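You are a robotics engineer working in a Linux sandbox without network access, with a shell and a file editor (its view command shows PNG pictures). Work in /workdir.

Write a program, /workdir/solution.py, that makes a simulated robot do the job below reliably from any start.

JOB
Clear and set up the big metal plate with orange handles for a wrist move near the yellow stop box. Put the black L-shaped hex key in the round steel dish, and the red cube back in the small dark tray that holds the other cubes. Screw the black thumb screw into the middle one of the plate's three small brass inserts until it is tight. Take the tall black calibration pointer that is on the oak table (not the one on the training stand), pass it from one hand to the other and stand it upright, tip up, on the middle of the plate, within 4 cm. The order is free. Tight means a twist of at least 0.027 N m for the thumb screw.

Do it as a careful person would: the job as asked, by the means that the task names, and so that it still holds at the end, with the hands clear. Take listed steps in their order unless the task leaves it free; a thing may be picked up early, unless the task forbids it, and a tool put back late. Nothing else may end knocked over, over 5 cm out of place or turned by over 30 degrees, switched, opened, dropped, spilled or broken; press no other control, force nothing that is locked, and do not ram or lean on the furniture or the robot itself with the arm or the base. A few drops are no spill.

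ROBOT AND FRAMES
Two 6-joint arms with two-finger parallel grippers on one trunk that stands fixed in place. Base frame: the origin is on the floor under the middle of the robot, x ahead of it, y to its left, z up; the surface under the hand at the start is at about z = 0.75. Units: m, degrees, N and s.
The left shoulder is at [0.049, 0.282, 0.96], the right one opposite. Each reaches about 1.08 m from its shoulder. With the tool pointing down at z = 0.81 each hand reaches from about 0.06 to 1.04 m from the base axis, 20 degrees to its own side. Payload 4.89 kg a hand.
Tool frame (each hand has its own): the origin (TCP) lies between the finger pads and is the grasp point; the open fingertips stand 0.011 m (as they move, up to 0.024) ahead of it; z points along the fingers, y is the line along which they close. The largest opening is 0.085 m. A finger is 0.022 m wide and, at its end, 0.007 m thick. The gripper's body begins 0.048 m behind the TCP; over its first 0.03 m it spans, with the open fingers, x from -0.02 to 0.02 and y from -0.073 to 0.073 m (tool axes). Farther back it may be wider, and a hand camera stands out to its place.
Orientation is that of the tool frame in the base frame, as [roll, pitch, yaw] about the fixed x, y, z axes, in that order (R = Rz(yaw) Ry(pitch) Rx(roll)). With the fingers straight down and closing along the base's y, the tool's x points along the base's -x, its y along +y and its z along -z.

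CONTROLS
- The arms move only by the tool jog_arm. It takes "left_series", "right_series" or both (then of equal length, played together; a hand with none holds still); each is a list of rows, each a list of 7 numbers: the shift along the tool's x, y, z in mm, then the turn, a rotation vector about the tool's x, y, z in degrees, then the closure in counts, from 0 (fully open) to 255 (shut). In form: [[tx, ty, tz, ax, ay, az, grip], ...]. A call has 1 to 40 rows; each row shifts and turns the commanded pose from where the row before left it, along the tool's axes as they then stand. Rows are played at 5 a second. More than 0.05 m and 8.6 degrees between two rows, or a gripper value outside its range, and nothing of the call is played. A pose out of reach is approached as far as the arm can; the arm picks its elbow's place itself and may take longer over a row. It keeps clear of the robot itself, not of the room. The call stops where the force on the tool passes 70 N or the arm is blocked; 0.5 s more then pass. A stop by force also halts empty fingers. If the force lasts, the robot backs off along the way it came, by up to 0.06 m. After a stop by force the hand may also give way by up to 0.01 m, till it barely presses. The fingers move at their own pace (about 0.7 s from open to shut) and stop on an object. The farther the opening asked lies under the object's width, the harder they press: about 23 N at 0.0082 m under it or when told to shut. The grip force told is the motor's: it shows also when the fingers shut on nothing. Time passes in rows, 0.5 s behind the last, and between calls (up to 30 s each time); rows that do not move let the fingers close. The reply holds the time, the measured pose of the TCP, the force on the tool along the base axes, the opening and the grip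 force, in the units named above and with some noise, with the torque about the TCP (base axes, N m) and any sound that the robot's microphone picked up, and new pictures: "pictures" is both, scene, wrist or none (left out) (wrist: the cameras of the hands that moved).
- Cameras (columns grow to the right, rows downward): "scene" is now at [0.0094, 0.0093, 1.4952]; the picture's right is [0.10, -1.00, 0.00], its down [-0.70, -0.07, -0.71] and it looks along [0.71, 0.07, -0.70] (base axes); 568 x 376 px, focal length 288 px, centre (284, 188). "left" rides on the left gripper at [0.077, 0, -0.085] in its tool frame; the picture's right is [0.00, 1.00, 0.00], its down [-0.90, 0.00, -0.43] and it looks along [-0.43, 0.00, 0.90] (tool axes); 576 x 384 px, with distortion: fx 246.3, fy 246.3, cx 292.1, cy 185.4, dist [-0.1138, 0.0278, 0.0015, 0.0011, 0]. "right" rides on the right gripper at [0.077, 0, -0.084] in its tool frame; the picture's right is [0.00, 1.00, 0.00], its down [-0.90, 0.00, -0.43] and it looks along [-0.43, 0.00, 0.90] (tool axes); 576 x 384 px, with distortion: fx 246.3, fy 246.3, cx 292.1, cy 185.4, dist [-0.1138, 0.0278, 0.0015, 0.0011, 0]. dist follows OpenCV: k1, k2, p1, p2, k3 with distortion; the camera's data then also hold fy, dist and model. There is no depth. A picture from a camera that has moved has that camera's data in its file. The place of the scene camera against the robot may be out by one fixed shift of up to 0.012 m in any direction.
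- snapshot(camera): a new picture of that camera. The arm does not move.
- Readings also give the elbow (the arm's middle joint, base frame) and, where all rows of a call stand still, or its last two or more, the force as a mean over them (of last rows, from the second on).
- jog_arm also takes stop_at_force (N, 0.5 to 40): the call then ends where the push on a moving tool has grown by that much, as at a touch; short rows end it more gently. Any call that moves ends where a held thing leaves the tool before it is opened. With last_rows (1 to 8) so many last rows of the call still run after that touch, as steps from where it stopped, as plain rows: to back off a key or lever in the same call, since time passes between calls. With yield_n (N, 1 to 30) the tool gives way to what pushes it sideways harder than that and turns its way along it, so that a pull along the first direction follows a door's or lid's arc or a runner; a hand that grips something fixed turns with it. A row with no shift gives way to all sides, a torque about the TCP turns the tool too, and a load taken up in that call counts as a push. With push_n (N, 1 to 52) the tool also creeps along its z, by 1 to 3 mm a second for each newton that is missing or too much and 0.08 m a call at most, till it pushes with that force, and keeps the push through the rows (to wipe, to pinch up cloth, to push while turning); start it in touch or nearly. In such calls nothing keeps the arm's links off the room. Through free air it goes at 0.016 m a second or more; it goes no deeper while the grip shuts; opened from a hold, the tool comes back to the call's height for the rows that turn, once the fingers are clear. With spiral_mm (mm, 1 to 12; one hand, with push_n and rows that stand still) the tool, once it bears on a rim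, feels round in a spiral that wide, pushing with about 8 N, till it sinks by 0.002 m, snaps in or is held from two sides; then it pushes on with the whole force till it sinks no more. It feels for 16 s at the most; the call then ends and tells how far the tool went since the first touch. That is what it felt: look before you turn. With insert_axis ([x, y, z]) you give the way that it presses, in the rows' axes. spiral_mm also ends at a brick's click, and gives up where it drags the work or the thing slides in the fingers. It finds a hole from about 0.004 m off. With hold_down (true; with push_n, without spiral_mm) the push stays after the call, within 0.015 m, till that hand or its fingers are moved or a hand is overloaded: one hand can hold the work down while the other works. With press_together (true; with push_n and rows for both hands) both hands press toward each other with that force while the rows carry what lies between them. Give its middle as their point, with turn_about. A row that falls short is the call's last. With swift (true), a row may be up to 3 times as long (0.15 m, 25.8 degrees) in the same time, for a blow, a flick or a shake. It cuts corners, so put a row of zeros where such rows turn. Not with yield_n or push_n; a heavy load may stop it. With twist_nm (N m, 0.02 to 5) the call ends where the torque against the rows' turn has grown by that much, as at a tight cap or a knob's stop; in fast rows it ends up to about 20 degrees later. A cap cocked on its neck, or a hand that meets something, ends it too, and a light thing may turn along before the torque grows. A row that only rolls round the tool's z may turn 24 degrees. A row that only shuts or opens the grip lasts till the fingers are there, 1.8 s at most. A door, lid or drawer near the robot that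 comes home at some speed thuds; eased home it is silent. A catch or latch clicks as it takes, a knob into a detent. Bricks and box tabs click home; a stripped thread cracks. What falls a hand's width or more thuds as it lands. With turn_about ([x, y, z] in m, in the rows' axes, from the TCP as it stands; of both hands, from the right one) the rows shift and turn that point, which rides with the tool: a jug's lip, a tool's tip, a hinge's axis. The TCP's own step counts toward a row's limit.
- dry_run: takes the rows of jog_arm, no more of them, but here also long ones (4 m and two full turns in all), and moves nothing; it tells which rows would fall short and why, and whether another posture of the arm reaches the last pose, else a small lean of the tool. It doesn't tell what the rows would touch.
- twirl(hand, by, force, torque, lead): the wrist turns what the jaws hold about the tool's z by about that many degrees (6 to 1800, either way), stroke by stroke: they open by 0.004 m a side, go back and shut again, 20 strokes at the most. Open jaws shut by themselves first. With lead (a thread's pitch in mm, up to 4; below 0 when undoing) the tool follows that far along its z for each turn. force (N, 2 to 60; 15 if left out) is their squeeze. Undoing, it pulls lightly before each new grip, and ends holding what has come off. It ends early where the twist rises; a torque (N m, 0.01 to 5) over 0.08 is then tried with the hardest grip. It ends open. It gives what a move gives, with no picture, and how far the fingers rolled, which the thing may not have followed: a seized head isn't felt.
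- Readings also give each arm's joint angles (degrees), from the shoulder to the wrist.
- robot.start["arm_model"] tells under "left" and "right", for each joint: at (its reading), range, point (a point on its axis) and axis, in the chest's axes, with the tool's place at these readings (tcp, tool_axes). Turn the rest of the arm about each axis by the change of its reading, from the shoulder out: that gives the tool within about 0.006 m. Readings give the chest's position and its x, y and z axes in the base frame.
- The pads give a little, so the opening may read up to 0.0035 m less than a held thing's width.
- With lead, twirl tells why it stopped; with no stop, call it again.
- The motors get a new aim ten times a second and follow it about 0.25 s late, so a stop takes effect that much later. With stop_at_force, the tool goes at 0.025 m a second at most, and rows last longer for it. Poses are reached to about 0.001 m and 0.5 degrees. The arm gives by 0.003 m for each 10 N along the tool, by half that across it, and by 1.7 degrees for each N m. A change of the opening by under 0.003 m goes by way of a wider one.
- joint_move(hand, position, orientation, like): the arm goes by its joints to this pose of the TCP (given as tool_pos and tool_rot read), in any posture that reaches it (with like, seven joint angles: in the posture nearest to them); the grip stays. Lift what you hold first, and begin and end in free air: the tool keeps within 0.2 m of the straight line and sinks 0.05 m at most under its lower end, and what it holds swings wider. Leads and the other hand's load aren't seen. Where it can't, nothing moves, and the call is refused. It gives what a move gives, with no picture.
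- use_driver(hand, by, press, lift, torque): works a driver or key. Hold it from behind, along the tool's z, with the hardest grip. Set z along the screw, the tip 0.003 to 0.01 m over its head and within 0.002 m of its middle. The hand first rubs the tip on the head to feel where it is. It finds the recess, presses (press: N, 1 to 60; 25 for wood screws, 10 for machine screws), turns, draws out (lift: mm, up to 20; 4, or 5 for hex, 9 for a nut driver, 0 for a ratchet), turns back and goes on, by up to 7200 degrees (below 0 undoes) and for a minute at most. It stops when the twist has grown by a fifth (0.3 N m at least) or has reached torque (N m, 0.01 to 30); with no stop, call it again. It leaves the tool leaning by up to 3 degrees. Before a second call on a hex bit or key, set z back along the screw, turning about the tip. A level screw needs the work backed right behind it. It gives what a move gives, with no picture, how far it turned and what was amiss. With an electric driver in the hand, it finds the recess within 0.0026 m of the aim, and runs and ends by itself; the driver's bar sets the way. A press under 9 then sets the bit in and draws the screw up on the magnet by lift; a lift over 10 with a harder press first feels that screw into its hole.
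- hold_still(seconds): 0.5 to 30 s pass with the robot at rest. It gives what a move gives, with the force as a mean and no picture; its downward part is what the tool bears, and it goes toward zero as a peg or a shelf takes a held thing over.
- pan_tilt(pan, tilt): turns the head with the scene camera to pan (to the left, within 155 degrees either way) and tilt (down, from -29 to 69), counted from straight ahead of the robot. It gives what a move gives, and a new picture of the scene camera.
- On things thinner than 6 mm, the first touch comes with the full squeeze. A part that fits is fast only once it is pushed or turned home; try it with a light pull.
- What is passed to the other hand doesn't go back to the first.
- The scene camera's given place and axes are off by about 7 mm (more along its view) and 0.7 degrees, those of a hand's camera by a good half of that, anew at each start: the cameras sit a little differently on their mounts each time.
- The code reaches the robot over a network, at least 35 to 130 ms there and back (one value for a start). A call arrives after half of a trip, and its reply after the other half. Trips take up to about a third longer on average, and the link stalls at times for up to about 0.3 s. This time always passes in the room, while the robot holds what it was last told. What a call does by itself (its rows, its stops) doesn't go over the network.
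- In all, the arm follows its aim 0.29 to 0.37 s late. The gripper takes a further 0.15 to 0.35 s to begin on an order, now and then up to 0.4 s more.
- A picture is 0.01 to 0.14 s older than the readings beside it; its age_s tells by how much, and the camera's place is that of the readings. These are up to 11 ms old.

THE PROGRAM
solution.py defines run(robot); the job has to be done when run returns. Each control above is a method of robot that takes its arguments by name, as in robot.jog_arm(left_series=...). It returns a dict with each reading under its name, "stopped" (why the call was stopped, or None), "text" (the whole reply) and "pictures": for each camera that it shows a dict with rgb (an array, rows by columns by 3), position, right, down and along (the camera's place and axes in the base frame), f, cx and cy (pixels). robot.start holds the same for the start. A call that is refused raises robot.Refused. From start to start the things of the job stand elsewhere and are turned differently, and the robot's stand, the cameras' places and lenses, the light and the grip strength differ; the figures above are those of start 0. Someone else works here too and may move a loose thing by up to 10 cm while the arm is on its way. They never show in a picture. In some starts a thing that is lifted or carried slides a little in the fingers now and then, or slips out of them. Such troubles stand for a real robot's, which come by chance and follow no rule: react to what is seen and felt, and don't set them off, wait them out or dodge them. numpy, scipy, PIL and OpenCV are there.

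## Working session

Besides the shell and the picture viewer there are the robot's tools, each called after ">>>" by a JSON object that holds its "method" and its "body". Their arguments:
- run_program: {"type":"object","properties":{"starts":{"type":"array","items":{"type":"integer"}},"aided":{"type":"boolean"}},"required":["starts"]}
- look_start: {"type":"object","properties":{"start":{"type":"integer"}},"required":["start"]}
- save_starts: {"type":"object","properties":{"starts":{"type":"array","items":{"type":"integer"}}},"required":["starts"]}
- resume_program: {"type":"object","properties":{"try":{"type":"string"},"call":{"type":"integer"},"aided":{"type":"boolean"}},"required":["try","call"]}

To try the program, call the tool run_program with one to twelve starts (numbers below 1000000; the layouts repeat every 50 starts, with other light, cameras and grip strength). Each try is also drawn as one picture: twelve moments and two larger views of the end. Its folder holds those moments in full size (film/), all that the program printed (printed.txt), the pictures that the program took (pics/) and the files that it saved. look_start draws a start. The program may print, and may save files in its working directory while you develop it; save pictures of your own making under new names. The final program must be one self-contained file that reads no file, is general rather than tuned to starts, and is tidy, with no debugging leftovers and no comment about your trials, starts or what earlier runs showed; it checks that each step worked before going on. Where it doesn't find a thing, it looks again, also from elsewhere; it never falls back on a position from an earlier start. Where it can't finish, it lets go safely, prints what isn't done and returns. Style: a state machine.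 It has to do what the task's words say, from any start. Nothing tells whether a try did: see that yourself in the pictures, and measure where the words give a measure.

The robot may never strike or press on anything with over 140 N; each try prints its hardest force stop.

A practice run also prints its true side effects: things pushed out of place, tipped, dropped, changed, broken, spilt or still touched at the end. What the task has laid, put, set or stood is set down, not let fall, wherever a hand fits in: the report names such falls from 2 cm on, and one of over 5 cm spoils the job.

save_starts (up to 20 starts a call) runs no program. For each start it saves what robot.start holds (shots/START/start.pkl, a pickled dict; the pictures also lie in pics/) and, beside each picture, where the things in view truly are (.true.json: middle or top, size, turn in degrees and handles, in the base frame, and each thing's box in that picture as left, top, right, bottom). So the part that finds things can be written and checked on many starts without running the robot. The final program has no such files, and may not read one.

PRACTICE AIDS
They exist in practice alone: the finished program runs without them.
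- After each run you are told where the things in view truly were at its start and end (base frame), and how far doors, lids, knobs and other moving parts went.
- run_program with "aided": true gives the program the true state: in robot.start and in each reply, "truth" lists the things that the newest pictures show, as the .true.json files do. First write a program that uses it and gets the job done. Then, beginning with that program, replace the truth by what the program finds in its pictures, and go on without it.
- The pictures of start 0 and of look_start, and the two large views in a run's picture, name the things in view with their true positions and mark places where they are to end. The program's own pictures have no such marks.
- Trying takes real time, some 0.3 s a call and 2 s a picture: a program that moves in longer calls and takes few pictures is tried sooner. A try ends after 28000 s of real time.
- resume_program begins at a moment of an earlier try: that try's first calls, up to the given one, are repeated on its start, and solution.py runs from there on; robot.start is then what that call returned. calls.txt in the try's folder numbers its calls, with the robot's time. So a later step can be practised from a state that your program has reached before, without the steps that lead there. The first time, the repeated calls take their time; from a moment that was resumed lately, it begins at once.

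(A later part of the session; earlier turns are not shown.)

>>> {"method": "run_program", "body": {"starts": [20,21,22,23,24,25,26,27,28,29]}}

```text
start 20: the program ran to its end; ended at 754 s after 263 calls; force stops 0; side effects: none; picture: runs/033_start20/film.png
truly, at the start (base frame, m): hex key middle [0.87, -0.08, 0.784], turned -90.0 degrees; parts dish top [0.367, -0.229, 0.764], turned -66.0 degrees; red practice cube middle [0.85, 0.09, 0.797], turned -90.0 degrees; cube tray top [0.562, 0.285, 0.752], turned -90.0 degrees; calibration pointer middle [0.349, 0.055, 0.818], turned -160.0 degrees; fixture plate middle [0.907, 0.09, 0.785], turned -90.0 degrees; yellow box stop release knob middle [0.735, 0.297, 0.874], turned to -0.0 degrees (shut 0.0, open 40.0); green practice cube middle [0.543, 0.247, 0.768], turned -88.0 degrees; blue practice cube middle [0.543, 0.285, 0.768], turned -90.0 degrees; black practice cube middle [0.581, 0.285, 0.768], turned -89.0 degrees; thumb screw middle [0.45, 0.12, 0.764], turned -90.0 degrees; cube tray middle [0.562, 0.285, 0.758], turned -90.0 degrees; yellow practice cube middle [0.581, 0.323, 0.768], turned -91.0 degrees; yellow stop box middle [0.735, 0.304, 0.823], turned -90.0 degrees; steel parts dish middle [0.367, -0.229, 0.771], turned -66.0 degrees
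truly, at the end (base frame, m): hex key middle [0.365, -0.23, 0.766], turned -119.0 degrees; parts dish top [0.367, -0.229, 0.764], turned -66.0 degrees; red practice cube middle [0.545, 0.325, 0.768], turned -89.0 degrees; cube tray top [0.562, 0.285, 0.752], turned -90.0 degrees; calibration pointer middle [0.907, 0.091, 0.85], turned -51.0 degrees; fixture plate middle [0.907, 0.09, 0.785], turned -90.0 degrees; turntable power switch middle [0.352, -0.75, 0.823], turned to 0.0 degrees (shut 0.0, open 60.0); turntable mode switch middle [0.352, -0.805, 0.823], turned to 0.0 degrees (shut 0.0, open 60.0); yellow practice cube middle [0.581, 0.323, 0.768], turned -91.0 degrees; turntable speed switch middle [0.352, -0.86, 0.823], turned to 0.0 degrees (shut 0.0, open 60.0); blue practice cube middle [0.543, 0.281, 0.768], turned -90.0 degrees; steel parts dish middle [0.367, -0.229, 0.771], turned -66.0 degrees
truly, parts that move: yellow box stop release knob turns from 0 (shut) to 40 (open) degrees: -0 at the start, -0 to -0 on the way, -0 at the end; turntable power switch turns from 0 (shut) to 60 (open) degrees: 0 at the start, 0 to 0 on the way, 0 at the end; yellow box stop button slides from 0 (shut) to 5 (open) mm: -0 at the start, -0 to -0 on the way, -0 at the end; mouse wheel turns from 0 (shut) to 360 (open) degrees: -0 at the start, -0 to -0 on the way, -0 at the end; turntable mode switch turns from 0 (shut) to 60 (open) degrees: 0 at the start, 0 to 0 on the way, 0 at the end; turntable speed switch turns from 0 (shut) to 60 (open) degrees: 0 at the start, 0 to 0 on the way, 0 at the end
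All done.

start 21: the program ran to its end; ended at 947 s after 380 calls; force stops 0; side effects: none; picture: runs/033_start21/film.png
truly, at the start (base frame, m): hex key middle [0.87, -0.13, 0.784], turned -90.0 degrees; parts dish top [0.37, -0.253, 0.764], turned -167.0 degrees; red practice cube middle [0.85, 0.04, 0.797], turned -90.0 degrees; cube tray top [0.562, 0.235, 0.752], turned -90.0 degrees; calibration pointer middle [0.327, -0.096, 0.818], turned 100.0 degrees; fixture plate middle [0.907, 0.04, 0.785], turned -90.0 degrees; yellow box stop release knob middle [0.735, 0.247, 0.874], turned to -0.0 degrees (shut 0.0, open 40.0); green practice cube middle [0.543, 0.197, 0.768], turned -88.0 degrees; blue practice cube middle [0.543, 0.235, 0.768], turned -90.0 degrees; black practice cube middle [0.581, 0.235, 0.768], turned -89.0 degrees; steel parts dish middle [0.37, -0.253, 0.771], turned -167.0 degrees; yellow stop box middle [0.735, 0.254, 0.823], turned -90.0 degrees; yellow practice cube middle [0.581, 0.273, 0.768], turned -91.0 degrees; cube tray middle [0.562, 0.235, 0.758], turned -90.0 degrees; thumb screw middle [0.45, 0.07, 0.764], turned -90.0 degrees
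truly, at the end (base frame, m): hex key middle [0.372, -0.255, 0.766], turned -118.0 degrees; parts dish top [0.37, -0.253, 0.764], turned -167.0 degrees; red practice cube middle [0.579, 0.195, 0.768], turned -91.0 degrees; cube tray top [0.562, 0.235, 0.752], turned -90.0 degrees; calibration pointer middle [0.916, 0.043, 0.85], turned 13.0 degrees; fixture plate middle [0.907, 0.04, 0.785], turned -90.0 degrees; turntable power switch middle [0.352, -0.8, 0.823], turned to 0.0 degrees (shut 0.0, open 60.0); steel parts dish middle [0.37, -0.253, 0.771], turned -167.0 degrees; turntable mode switch middle [0.352, -0.855, 0.823], turned to 0.0 degrees (shut 0.0, open 60.0)
truly, parts that move: yellow box stop release knob turns from 0 (shut) to 40 (open) degrees: -0 at the start, -0 to -0 on the way, -0 at the end; turntable power switch turns from 0 (shut) to 60 (open) degrees: 0 at the start, 0 to 0 on the way, 0 at the end; turntable mode switch turns from 0 (shut) to 60 (open) degrees: 0 at the start, 0 to 0 on the way, 0 at the end; yellow box stop button slides from 0 (shut) to 5 (open) mm: -0 at the start, -0 to -0 on the way, -0 at the end; mouse wheel turns from 0 (shut) to 360 (open) degrees: -0 at the start, -0 to -0 on the way, -0 at the end
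PLACE: the hex key slipped out of the right hand
PLACE: the pointer slipped out of the left hand
PLACE: the pointer slipped out of the left hand
All done.

start 22: the program ran to its end; ended at 758 s after 269 calls; force stops 0; side effects: none; picture: runs/033_start22/film.png
truly, at the start (base frame, m): hex key middle [0.87, -0.08, 0.784], turned -90.0 degrees; parts dish top [0.335, -0.058, 0.764], turned -55.0 degrees; red practice cube middle [0.85, 0.09, 0.797], turned -90.0 degrees; cube tray top [0.562, 0.285, 0.752], turned -90.0 degrees; calibration pointer middle [0.455, 0.217, 0.818], turned 81.0 degrees; fixture plate middle [0.907, 0.09, 0.785], turned -90.0 degrees; yellow box stop release knob middle [0.735, 0.297, 0.874], turned to -0.0 degrees (shut 0.0, open 40.0); yellow practice cube middle [0.581, 0.323, 0.768], turned -91.0 degrees; blue practice cube middle [0.543, 0.285, 0.768], turned -90.0 degrees; black practice cube middle [0.581, 0.285, 0.768], turned -89.0 degrees; green practice cube middle [0.543, 0.247, 0.768], turned -88.0 degrees; cube tray middle [0.562, 0.285, 0.758], turned -90.0 degrees; yellow stop box middle [0.735, 0.304, 0.823], turned -90.0 degrees; thumb screw middle [0.45, 0.12, 0.764], turned -90.0 degrees; steel parts dish middle [0.335, -0.058, 0.771], turned -55.0 degrees
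truly, at the end (base frame, m): hex key middle [0.333, -0.059, 0.766], turned -120.0 degrees; parts dish top [0.335, -0.058, 0.764], turned -55.0 degrees; red practice cube middle [0.544, 0.325, 0.768], turned -90.0 degrees; cube tray top [0.562, 0.285, 0.752], turned -90.0 degrees; calibration pointer middle [0.907, 0.09, 0.85], turned 59.0 degrees; fixture plate middle [0.907, 0.09, 0.785], turned -90.0 degrees; turntable power switch middle [0.352, -0.75, 0.823], turned to 0.0 degrees (shut 0.0, open 60.0); turntable mode switch middle [0.352, -0.805, 0.823], turned to 0.0 degrees (shut 0.0, open 60.0); yellow practice cube middle [0.581, 0.323, 0.768], turned -91.0 degrees; turntable speed switch middle [0.352, -0.86, 0.823], turned to 0.0 degrees (shut 0.0, open 60.0); blue practice cube middle [0.543, 0.28, 0.768], turned -90.0 degrees
truly, parts that move: yellow box stop release knob turns from 0 (shut) to 40 (open) degrees: -0 at the start, -0 to -0 on the way, -0 at the end; turntable power switch turns from 0 (shut) to 60 (open) degrees: 0 at the start, 0 to 0 on the way, 0 at the end; yellow box stop button slides from 0 (shut) to 5 (open) mm: -0 at the start, -0 to -0 on the way, -0 at the end; laptop lid turns from 0 (shut) to 113 (open) degrees: 113.1 at the start, 113.1 to 113.1 on the way, 113.1 at the end; laptop space key slides from 0 (shut) to 1 (open) mm: -0 at the start, -0 to -0 on the way, -0 at the end; mouse wheel turns from 0 (shut) to 360 (open) degrees: -0 at the start, -0 to -0 on the way, -0 at the end; laptop enter key slides from 0 (shut) to 1 (open) mm: -0 at the start, -0 to -0 on the way, -0 at the end; laptop power key slides from 0 (shut) to 1 (open) mm: -0 at the start, -0 to -0 on the way, -0 at the end
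All done.

start 23: the program ran to its end; ended at 815 s after 319 calls; force stops 0; side effects: none; picture: runs/033_start23/film.png
truly, at the start (base frame, m): hex key middle [0.87, -0.13, 0.784], turned -90.0 degrees; parts dish top [0.449, -0.234, 0.764], turned -75.0 degrees; red practice cube middle [0.85, 0.04, 0.797], turned -90.0 degrees; cube tray top [0.562, 0.235, 0.752], turned -90.0 degrees; calibration pointer middle [0.342, 0.098, 0.818], turned -175.0 degrees; fixture plate middle [0.907, 0.04, 0.785], turned -90.0 degrees; yellow box stop release knob middle [0.735, 0.247, 0.874], turned to -0.0 degrees (shut 0.0, open 40.0); yellow stop box middle [0.735, 0.254, 0.823], turned -90.0 degrees; yellow practice cube middle [0.581, 0.273, 0.768], turned -91.0 degrees; black practice cube middle [0.581, 0.235, 0.768], turned -89.0 degrees; blue practice cube middle [0.543, 0.235, 0.768], turned -90.0 degrees; green practice cube middle [0.543, 0.197, 0.768], turned -88.0 degrees; cube tray middle [0.562, 0.235, 0.758], turned -90.0 degrees; steel parts dish middle [0.449, -0.234, 0.771], turned -75.0 degrees; thumb screw middle [0.45, 0.07, 0.764], turned -90.0 degrees
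truly, at the end (base frame, m): hex key middle [0.447, -0.233, 0.766], turned -119.0 degrees; parts dish top [0.449, -0.234, 0.764], turned -75.0 degrees; red practice cube middle [0.544, 0.275, 0.768], turned -91.0 degrees; cube tray top [0.562, 0.235, 0.752], turned -90.0 degrees; calibration pointer middle [0.909, 0.039, 0.85], turned -145.0 degrees; fixture plate middle [0.907, 0.04, 0.785], turned -90.0 degrees; turntable power switch middle [0.352, -0.8, 0.823], turned to 0.0 degrees (shut 0.0, open 60.0); turntable mode switch middle [0.352, -0.855, 0.823], turned to 0.0 degrees (shut 0.0, open 60.0); steel parts dish middle [0.449, -0.234, 0.771], turned -75.0 degrees
truly, parts that move: yellow box stop release knob turns from 0 (shut) to 40 (open) degrees: -0 at the start, -0 to -0 on the way, -0 at the end; yellow box stop button slides from 0 (shut) to 5 (open) mm: -0 at the start, -0 to -0 on the way, -0 at the end; mouse wheel turns from 0 (shut) to 360 (open) degrees: -0 at the start, -0 to -0 on the way, -0 at the end; turntable power switch turns from 0 (shut) to 60 (open) degrees: 0 at the start, 0 to 0 on the way, 0 at the end; turntable mode switch turns from 0 (shut) to 60 (open) degrees: 0 at the start, 0 to 0 on the way, 0 at the end
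SEAT: the thumb screw slipped out of the left hand
All done.

start 24: the program ran to its end; ended at 767 s after 283 calls; force stops 0; side effects: none; picture: runs/033_start24/film.png
truly, at the start (base frame, m): hex key middle [0.87, -0.13, 0.784], turned -90.0 degrees; parts dish top [0.52, -0.203, 0.764], turned 139.0 degrees; red practice cube middle [0.85, 0.04, 0.797], turned -90.0 degrees; cube tray top [0.562, 0.235, 0.752], turned -90.0 degrees; middle threaded brass insert middle [0.729, -0.023, 0.778], turned -90.0 degrees; calibration pointer middle [0.352, -0.142, 0.818], turned -162.0 degrees; fixture plate middle [0.907, 0.04, 0.785], turned -90.0 degrees; steel parts dish middle [0.52, -0.203, 0.771], turned 139.0 degrees; yellow box stop release knob middle [0.735, 0.247, 0.874], turned to -0.0 degrees (shut 0.0, open 40.0); green practice cube middle [0.543, 0.197, 0.768], turned -88.0 degrees; blue practice cube middle [0.543, 0.235, 0.768], turned -90.0 degrees; black practice cube middle [0.581, 0.235, 0.768], turned -89.0 degrees; yellow practice cube middle [0.581, 0.273, 0.768], turned -91.0 degrees; yellow stop box middle [0.735, 0.254, 0.823], turned -90.0 degrees; cube tray middle [0.562, 0.235, 0.758], turned -90.0 degrees; thumb screw middle [0.45, 0.07, 0.764], turned -90.0 degrees
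truly, at the end (base frame, m): hex key middle [0.518, -0.203, 0.766], turned -102.0 degrees; parts dish top [0.52, -0.203, 0.764], turned 139.0 degrees; red practice cube middle [0.58, 0.196, 0.768], turned -90.0 degrees; cube tray top [0.562, 0.235, 0.752], turned -90.0 degrees; calibration pointer middle [0.906, 0.04, 0.85], turned 79.0 degrees; fixture plate middle [0.907, 0.04, 0.785], turned -90.0 degrees; turntable power switch middle [0.352, -0.8, 0.823], turned to 0.0 degrees (shut 0.0, open 60.0); turntable mode switch middle [0.352, -0.855, 0.823], turned to 0.0 degrees (shut 0.0, open 60.0)
truly, parts that move: yellow box stop release knob turns from 0 (shut) to 40 (open) degrees: -0 at the start, -0 to -0 on the way, -0 at the end; yellow box stop button slides from 0 (shut) to 5 (open) mm: -0 at the start, -0 to -0 on the way, -0 at the end; laptop lid turns from 0 (shut) to 113 (open) degrees: 113.1 at the start, 113.1 to 113.1 on the way, 113.1 at the end; laptop space key slides from 0 (shut) to 1 (open) mm: -0 at the start, -0 to -0 on the way, -0 at the end; mouse wheel turns from 0 (shut) to 360 (open) degrees: -0 at the start, -0 to -0 on the way, -0 at the end; laptop enter key slides from 0 (shut) to 1 (open) mm: -0 at the start, -0 to -0 on the way, -0 at the end; laptop power key slides from 0 (shut) to 1 (open) mm: -0 at the start, -0 to -0 on the way, -0 at the end; turntable power switch turns from 0 (shut) to 60 (open) degrees: 0 at the start, 0 to 0 on the way, 0 at the end
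All done.

start 25: the program ran to its end; ended at 786 s after 285 calls; force stops 0; side effects: none; picture: runs/033_start25/film.png
truly, at the start (base frame, m): hex key middle [0.87, -0.13, 0.784], turned -90.0 degrees; parts dish top [0.464, -0.204, 0.764], turned 72.0 degrees; red practice cube middle [0.85, 0.04, 0.797], turned -90.0 degrees; cube tray top [0.562, 0.235, 0.752], turned -90.0 degrees; calibration pointer middle [0.381, 0.122, 0.818], turned -38.0 degrees; fixture plate middle [0.907, 0.04, 0.785], turned -90.0 degrees; yellow box stop release knob middle [0.735, 0.247, 0.874], turned to -0.0 degrees (shut 0.0, open 40.0); yellow stop box middle [0.735, 0.254, 0.823], turned -90.0 degrees; yellow practice cube middle [0.581, 0.273, 0.768], turned -91.0 degrees; black practice cube middle [0.581, 0.235, 0.768], turned -89.0 degrees; blue practice cube middle [0.543, 0.235, 0.768], turned -90.0 degrees; green practice cube middle [0.543, 0.197, 0.768], turned -88.0 degrees; cube tray middle [0.562, 0.235, 0.758], turned -90.0 degrees; steel parts dish middle [0.464, -0.204, 0.771], turned 72.0 degrees; thumb screw middle [0.45, 0.07, 0.764], turned -90.0 degrees
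truly, at the end (base frame, m): hex key middle [0.462, -0.205, 0.766], turned -56.0 degrees; parts dish top [0.464, -0.204, 0.764], turned 72.0 degrees; red practice cube middle [0.579, 0.194, 0.768], turned -90.0 degrees; cube tray top [0.562, 0.235, 0.752], turned -90.0 degrees; calibration pointer middle [0.906, 0.04, 0.85], turned -10.0 degrees; fixture plate middle [0.907, 0.04, 0.785], turned -90.0 degrees; turntable power switch middle [0.352, -0.8, 0.823], turned to 0.0 degrees (shut 0.0, open 60.0); turntable mode switch middle [0.352, -0.855, 0.823], turned to 0.0 degrees (shut 0.0, open 60.0)
truly, parts that move: yellow box stop release knob turns from 0 (shut) to 40 (open) degrees: -0 at the start, -0 to -0 on the way, -0 at the end; yellow box stop button slides from 0 (shut) to 5 (open) mm: -0 at the start, -0 to -0 on the way, -0 at the end; mouse wheel turns from 0 (shut) to 360 (open) degrees: -0 at the start, -0 to -0 on the way, -0 at the end; turntable power switch turns from 0 (shut) to 60 (open) degrees: 0 at the start, 0 to 0 on the way, 0 at the end; turntable mode switch turns from 0 (shut) to 60 (open) degrees: 0 at the start, 0 to 0 on the way, 0 at the end
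PLACE: the hex key slipped out of the right hand
All done.

start 26: the program ran to its end; ended at 773 s after 275 calls; force stops 0; side effects: none; picture: runs/033_start26/film.png
truly, at the start (base frame, m): hex key middle [0.87, -0.08, 0.784], turned -90.0 degrees; parts dish top [0.408, -0.304, 0.764], turned 48.0 degrees; red practice cube middle [0.85, 0.09, 0.797], turned -90.0 degrees; cube tray top [0.562, 0.285, 0.752], turned -90.0 degrees; calibration pointer middle [0.51, -0.031, 0.818], turned -177.0 degrees; fixture plate middle [0.907, 0.09, 0.785], turned -90.0 degrees; yellow box stop release knob middle [0.735, 0.297, 0.874], turned to -0.0 degrees (shut 0.0, open 40.0); yellow stop box middle [0.735, 0.304, 0.823], turned -90.0 degrees; black practice cube middle [0.581, 0.285, 0.768], turned -89.0 degrees; yellow practice cube middle [0.581, 0.323, 0.768], turned -91.0 degrees; blue practice cube middle [0.543, 0.285, 0.768], turned -90.0 degrees; green practice cube middle [0.543, 0.247, 0.768], turned -88.0 degrees; cube tray middle [0.562, 0.285, 0.758], turned -90.0 degrees; steel parts dish middle [0.408, -0.304, 0.771], turned 48.0 degrees; thumb screw middle [0.45, 0.12, 0.764], turned -90.0 degrees
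truly, at the end (base frame, m): hex key middle [0.391, -0.305, 0.766], turned -86.0 degrees; parts dish top [0.408, -0.304, 0.764], turned 48.0 degrees; red practice cube middle [0.583, 0.247, 0.768], turned -88.0 degrees; cube tray top [0.562, 0.285, 0.752], turned -90.0 degrees; middle threaded brass insert middle [0.729, 0.027, 0.778], turned -90.0 degrees; calibration pointer middle [0.907, 0.088, 0.85], turned 36.0 degrees; fixture plate middle [0.907, 0.09, 0.785], turned -90.0 degrees; turntable power switch middle [0.352, -0.75, 0.823], turned to 0.0 degrees (shut 0.0, open 60.0); turntable mode switch middle [0.352, -0.805, 0.823], turned to 0.0 degrees (shut 0.0, open 60.0); steel parts dish middle [0.408, -0.304, 0.771], turned 48.0 degrees; yellow practice cube middle [0.581, 0.323, 0.768], turned -91.0 degrees; blue practice cube middle [0.543, 0.285, 0.768], turned -90.0 degrees; turntable speed switch middle [0.352, -0.86, 0.823], turned to 0.0 degrees (shut 0.0, open 60.0)
truly, parts that move: yellow box stop release knob turns from 0 (shut) to 40 (open) degrees: -0 at the start, -0 to -0 on the way, -0 at the end; turntable power switch turns from 0 (shut) to 60 (open) degrees: 0 at the start, 0 to 0 on the way, 0 at the end; yellow box stop button slides from 0 (shut) to 5 (open) mm: -0 at the start, -0 to -0 on the way, -0 at the end; turntable mode switch turns from 0 (shut) to 60 (open) degrees: 0 at the start, 0 to 0 on the way, 0 at the end; turntable speed switch turns from 0 (shut) to 60 (open) degrees: 0 at the start, 0 to 0 on the way, 0 at the end
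PLACE: the hex key slipped out of the right hand
PICK: the red cube is no longer where it was
All done.

start 27: the program ran to its end; ended at 832 s after 323 calls; force stops 0; side effects: none; picture: runs/033_start27/film.png
truly, at the start (base frame, m): hex key middle [0.87, -0.18, 0.784], turned -90.0 degrees; parts dish top [0.525, -0.413, 0.764], turned 1.0 degrees; red practice cube middle [0.85, -0.01, 0.797], turned -90.0 degrees; cube tray top [0.562, 0.185, 0.752], turned -90.0 degrees; calibration pointer middle [0.355, -0.245, 0.818], turned 109.0 degrees; fixture plate middle [0.907, -0.01, 0.785], turned -90.0 degrees; yellow box stop release knob middle [0.735, 0.197, 0.874], turned to -0.0 degrees (shut 0.0, open 40.0); green practice cube middle [0.543, 0.147, 0.768], turned -88.0 degrees; blue practice cube middle [0.543, 0.185, 0.768], turned -90.0 degrees; black practice cube middle [0.581, 0.185, 0.768], turned -89.0 degrees; yellow practice cube middle [0.581, 0.223, 0.768], turned -91.0 degrees; cube tray middle [0.562, 0.185, 0.758], turned -90.0 degrees; yellow stop box middle [0.735, 0.204, 0.823], turned -90.0 degrees; thumb screw middle [0.45, 0.02, 0.764], turned -90.0 degrees; steel parts dish middle [0.525, -0.413, 0.771], turned 1.0 degrees
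truly, at the end (base frame, m): hex key middle [0.525, -0.416, 0.766], turned -62.0 degrees; parts dish top [0.525, -0.413, 0.764], turned 1.0 degrees; red practice cube middle [0.579, 0.147, 0.768], turned -91.0 degrees; cube tray top [0.562, 0.185, 0.752], turned -90.0 degrees; calibration pointer middle [0.907, -0.008, 0.85], turned -110.0 degrees; fixture plate middle [0.907, -0.01, 0.785], turned -90.0 degrees; steel parts dish middle [0.525, -0.413, 0.771], turned 1.0 degrees; turntable power switch middle [0.352, -0.85, 0.823], turned to 0.0 degrees (shut 0.0, open 60.0)
truly, parts that move: yellow box stop release knob turns from 0 (shut) to 40 (open) degrees: -0 at the start, -0 to -0 on the way, -0 at the end; yellow box stop button slides from 0 (shut) to 5 (open) mm: -0 at the start, -0 to -0 on the way, -0 at the end; turntable power switch turns from 0 (shut) to 60 (open) degrees: 0 at the start, 0 to 0 on the way, 0 at the end; mouse wheel turns from 0 (shut) to 360 (open) degrees: -0 at the start, -0 to -0 on the way, -0 at the end
PLACE: the hex key slipped out of the right hand
All done.

start 28: the program ran to its end; ended at 1242 s after 505 calls; force stops 0; side effects: hex key was dropped, not set down; hex key was let fall 7 cm into its place; picture: runs/033_start28/film.png
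truly, at the start (base frame, m): hex key middle [0.87, -0.18, 0.784], turned -90.0 degrees; parts dish top [0.375, -0.338, 0.764], turned -83.0 degrees; red practice cube middle [0.85, -0.01, 0.797], turned -90.0 degrees; cube tray top [0.562, 0.185, 0.752], turned -90.0 degrees; calibration pointer middle [0.288, -0.064, 0.818], turned 77.0 degrees; fixture plate middle [0.907, -0.01, 0.785], turned -90.0 degrees; yellow box stop release knob middle [0.735, 0.197, 0.874], turned to -0.0 degrees (shut 0.0, open 40.0); green practice cube middle [0.543, 0.147, 0.768], turned -88.0 degrees; blue practice cube middle [0.543, 0.185, 0.768], turned -90.0 degrees; black practice cube middle [0.581, 0.185, 0.768], turned -89.0 degrees; yellow stop box middle [0.735, 0.204, 0.823], turned -90.0 degrees; yellow practice cube middle [0.581, 0.223, 0.768], turned -91.0 degrees; cube tray middle [0.562, 0.185, 0.758], turned -90.0 degrees; thumb screw middle [0.45, 0.02, 0.764], turned -90.0 degrees; steel parts dish middle [0.375, -0.338, 0.771], turned -83.0 degrees
truly, at the end (base frame, m): hex key middle [0.688, -0.379, 0.77], turned -79.0 degrees; parts dish top [0.375, -0.338, 0.764], turned -83.0 degrees; red practice cube middle [0.579, 0.145, 0.768], turned -89.0 degrees; cube tray top [0.562, 0.185, 0.752], turned -90.0 degrees; calibration pointer middle [0.909, -0.01, 0.85], turned 2.0 degrees; fixture plate middle [0.907, -0.01, 0.785], turned -90.0 degrees; steel parts dish middle [0.375, -0.338, 0.771], turned -83.0 degrees; turntable power switch middle [0.352, -0.85, 0.823], turned to 0.0 degrees (shut 0.0, open 60.0)
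truly, parts that move: yellow box stop release knob turns from 0 (shut) to 40 (open) degrees: -0 at the start, -0 to -0 on the way, -0 at the end; yellow box stop button slides from 0 (shut) to 5 (open) mm: -0 at the start, -0 to -0 on the way, -0 at the end; mouse wheel turns from 0 (shut) to 360 (open) degrees: -0 at the start, -0 to -0 on the way, -0 at the end; laptop lid turns from 0 (shut) to 113 (open) degrees: 113.1 at the start, 113.1 to 113.1 on the way, 113.1 at the end; laptop enter key slides from 0 (shut) to 1 (open) mm: -0 at the start, -0 to -0 on the way, -0 at the end; laptop power key slides from 0 (shut) to 1 (open) mm: -0 at the start, -0 to -0 on the way, -0 at the end; laptop space key slides from 0 (shut) to 1 (open) mm: -0 at the start, -0 to -0 on the way, -0 at the end; laptop F5 key slides from 0 (shut) to 1 (open) mm: -0 at the start, -0 to -0 on the way, -0 at the end
PLACE: the hex key slipped out of the right hand
PLACE: the hex key slipped out of the right hand
PICK: the fingers met something on the way to the hex key
PICK: the fingers met something on the way to the hex key
PICK: the red cube is no longer where it was
PICK: the fingers met something on the way to the hex key
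PICK: the fingers met something on the way to the hex key
PICK: the hex key slipped out of the right hand
PICK: the fingers met something on the way to the hex key
PICK: the fingers met something on the way to the hex key
PICK: the fingers met something on the way to the hex key
PICK: the fingers met something on the way to the hex key
Not done: hex key.

start 29: the program ran to its end; ended at 754 s after 266 calls; force stops 0; side effects: none; picture: runs/033_start29/film.png
truly, at the start (base frame, m): hex key middle [0.87, -0.13, 0.784], turned -90.0 degrees; parts dish top [0.47, -0.338, 0.764], turned -107.0 degrees; red practice cube middle [0.85, 0.04, 0.797], turned -90.0 degrees; cube tray top [0.562, 0.235, 0.752], turned -90.0 degrees; calibration pointer middle [0.427, -0.129, 0.818], turned -152.0 degrees; fixture plate middle [0.907, 0.04, 0.785], turned -90.0 degrees; yellow box stop release knob middle [0.735, 0.247, 0.874], turned to -0.0 degrees (shut 0.0, open 40.0); green practice cube middle [0.543, 0.197, 0.768], turned -88.0 degrees; blue practice cube middle [0.543, 0.235, 0.768], turned -90.0 degrees; black practice cube middle [0.581, 0.235, 0.768], turned -89.0 degrees; thumb screw middle [0.45, 0.07, 0.764], turned -90.0 degrees; cube tray middle [0.562, 0.235, 0.758], turned -90.0 degrees; yellow practice cube middle [0.581, 0.273, 0.768], turned -91.0 degrees; yellow stop box middle [0.735, 0.254, 0.823], turned -90.0 degrees; steel parts dish middle [0.47, -0.338, 0.771], turned -107.0 degrees
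truly, at the end (base frame, m): hex key middle [0.495, -0.341, 0.766], turned -98.0 degrees; parts dish top [0.47, -0.338, 0.764], turned -107.0 degrees; red practice cube middle [0.578, 0.196, 0.768], turned -90.0 degrees; cube tray top [0.562, 0.235, 0.752], turned -90.0 degrees; middle threaded brass insert middle [0.729, -0.023, 0.778], turned -90.0 degrees; calibration pointer middle [0.908, 0.039, 0.85], turned 90.0 degrees; fixture plate middle [0.907, 0.04, 0.785], turned -90.0 degrees; turntable power switch middle [0.352, -0.8, 0.823], turned to 0.0 degrees (shut 0.0, open 60.0); steel parts dish middle [0.47, -0.338, 0.771], turned -107.0 degrees; turntable mode switch middle [0.352, -0.855, 0.823], turned to 0.0 degrees (shut 0.0, open 60.0)
truly, parts that move: yellow box stop release knob turns from 0 (shut) to 40 (open) degrees: -0 at the start, -0 to -0 on the way, -0 at the end; yellow box stop button slides from 0 (shut) to 5 (open) mm: -0 at the start, -0 to -0 on the way, -0 at the end; mouse wheel turns from 0 (shut) to 360 (open) degrees: -0 at the start, -0 to -0 on the way, -0 at the end; turntable power switch turns from 0 (shut) to 60 (open) degrees: 0 at the start, 0 to 0 on the way, 0 at the end; turntable mode switch turns from 0 (shut) to 60 (open) degrees: 0 at the start, 0 to 0 on the way, 0 at the end
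PLACE: the hex key slipped out of the right hand
All done.
```

```bash
cd /workdir; ls runs | tail -15; ls runs/033_start28 runs/033_start28/film; ls runs/033_start28/pics | wc -l; cat runs/033_start28/printed.txt
```

```text
031_start204
031_start213
032_start204
032_start207
032_start218
033_start20
033_start21
033_start22
033_start23
033_start24
033_start25
033_start26
033_start27
033_start28
033_start29
runs/033_start28:
calls.txt
film
film.png
pics
printed.txt
solution.py

runs/033_start28/film:
00_0s.png
01_34s.png
02_70s.png
03_128s.png
04_182s.png
05_266s.png
06_376s.png
07_523s.png
08_768s.png
09_966s.png
10_1102s.png
11_1242s.png
338
PLACE: the hex key slipped out of the right hand
PLACE: the hex key slipped out of the right hand
PICK: the fingers met something on the way to the hex key
PICK: the fingers met something on the way to the hex key
PICK: the red cube is no longer where it was
PICK: the fingers met something on the way to the hex key
PICK: the fingers met something on the way to the hex key
PICK: the hex key slipped out of the right hand
PICK: the fingers met something on the way to the hex key
PICK: the fingers met something on the way to the hex key
PICK: the fingers met something on the way to the hex key
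PICK: the fingers met something on the way to the hex key
Not done: hex key.
```

View /workdir/runs/033_start28/film.png

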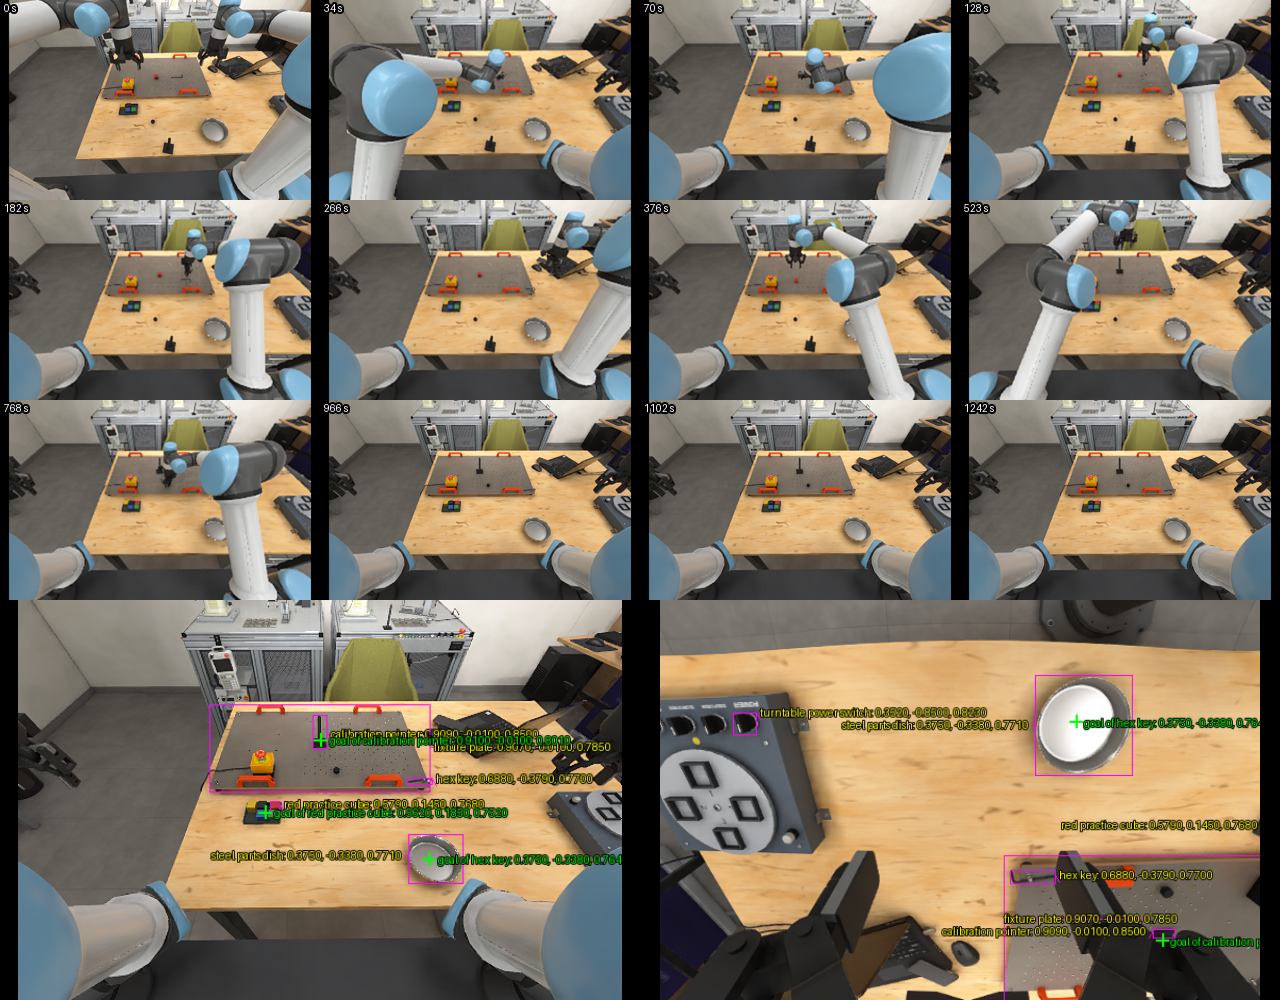

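```bash
cd /workdir; ls runs/033_start28/pics | grep png | tail -70 | tr '\n' ' '; echo; grep -n -i "stop" runs/033_start28/calls.txt | head -5; wc -l runs/033_start28/calls.txt; tail -60 runs/033_start28/calls.txt | cut -c1-200
```

```text
387_right.png 389_right.png 393_right.png 395_right.png 397_right.png 399_right.png 401_right.png 404_right.png 408_right.png 410_right.png 413_right.png 415_right.png 417_right.png 419_right.png 421_scene.png 423_right.png 425_right.png 427_right.png 429_right.png 431_right.png 433_right.png 435_right.png 438_right.png 440_right.png 452_right.png 454_right.png 456_right.png 458_right.png 460_right.png 463_right.png 467_right.png 469_right.png 471_right.png 473_right.png 475_right.png 478_right.png 483_right.png 485_right.png 487_right.png 489_right.png 491_right.png 493_right.png 495_scene.png 497_right.png 499_right.png 501_right.png 503_right.png 506_left.png 508_left.png 510_left.png 512_left.png 515_right.png 517_right.png 519_right.png 522_right.png 524_right.png 527_right.png 531_right.png 533_right.png 535_right.png 537_right.png 539_right.png 541_right.png 543_right.png 545_right.png 547_right.png 550_right.png 555_right.png 557_right.png 559_right.png 
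505 runs/033_start28/calls.txt
446 1111.9 s jog_arm
447 1115.1 s jog_arm
448 1116.1 s jog_arm
449 1121.0 s jog_arm
450 1122.0 s jog_arm
451 1126.8 s jog_arm
452 1130.8 s jog_arm
453 1131.7 s jog_arm
454 1134.2 s jog_arm
455 1135.2 s jog_arm
456 1138.3 s jog_arm
457 1139.3 s jog_arm
458 1143.2 s jog_arm
459 1144.2 s jog_arm
460 1149.5 s jog_arm
461 1152.7 s jog_arm
462 1153.7 s jog_arm
463 1155.7 s jog_arm
464 1156.7 s jog_arm
465 1159.1 s jog_arm
466 1160.1 s jog_arm
467 1162.5 s jog_arm
468 1163.4 s jog_arm
469 1169.6 s jog_arm
470 1170.6 s jog_arm
471 1172.2 s jog_arm
472 1173.3 s jog_arm
473 1174.3 s jog_arm
474 1177.4 s jog_arm
475 1179.2 s jog_arm
476 1182.3 s jog_arm
477 1183.2 s jog_arm
478 1186.1 s jog_arm
479 1187.1 s jog_arm
480 1189.5 s jog_arm
481 1190.5 s jog_arm
482 1193.0 s jog_arm
483 1193.9 s jog_arm
484 1196.5 s jog_arm
485 1197.4 s jog_arm
486 1199.9 s jog_arm
487 1200.8 s jog_arm
488 1203.3 s jog_arm
489 1204.2 s jog_arm
490 1206.6 s jog_arm
491 1207.6 s jog_arm
492 1215.5 s jog_arm
493 1216.5 s jog_arm
494 1218.1 s jog_arm
495 1219.2 s jog_arm
496 1220.2 s jog_arm
497 1223.0 s jog_arm
498 1224.8 s jog_arm
499 1229.0 s jog_arm
500 1230.0 s jog_arm
501 1231.9 s jog_arm
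502 1232.9 s jog_arm
503 1236.2 s jog_arm
504 1237.2 s jog_arm
505 1241.9 s jog_arm
```

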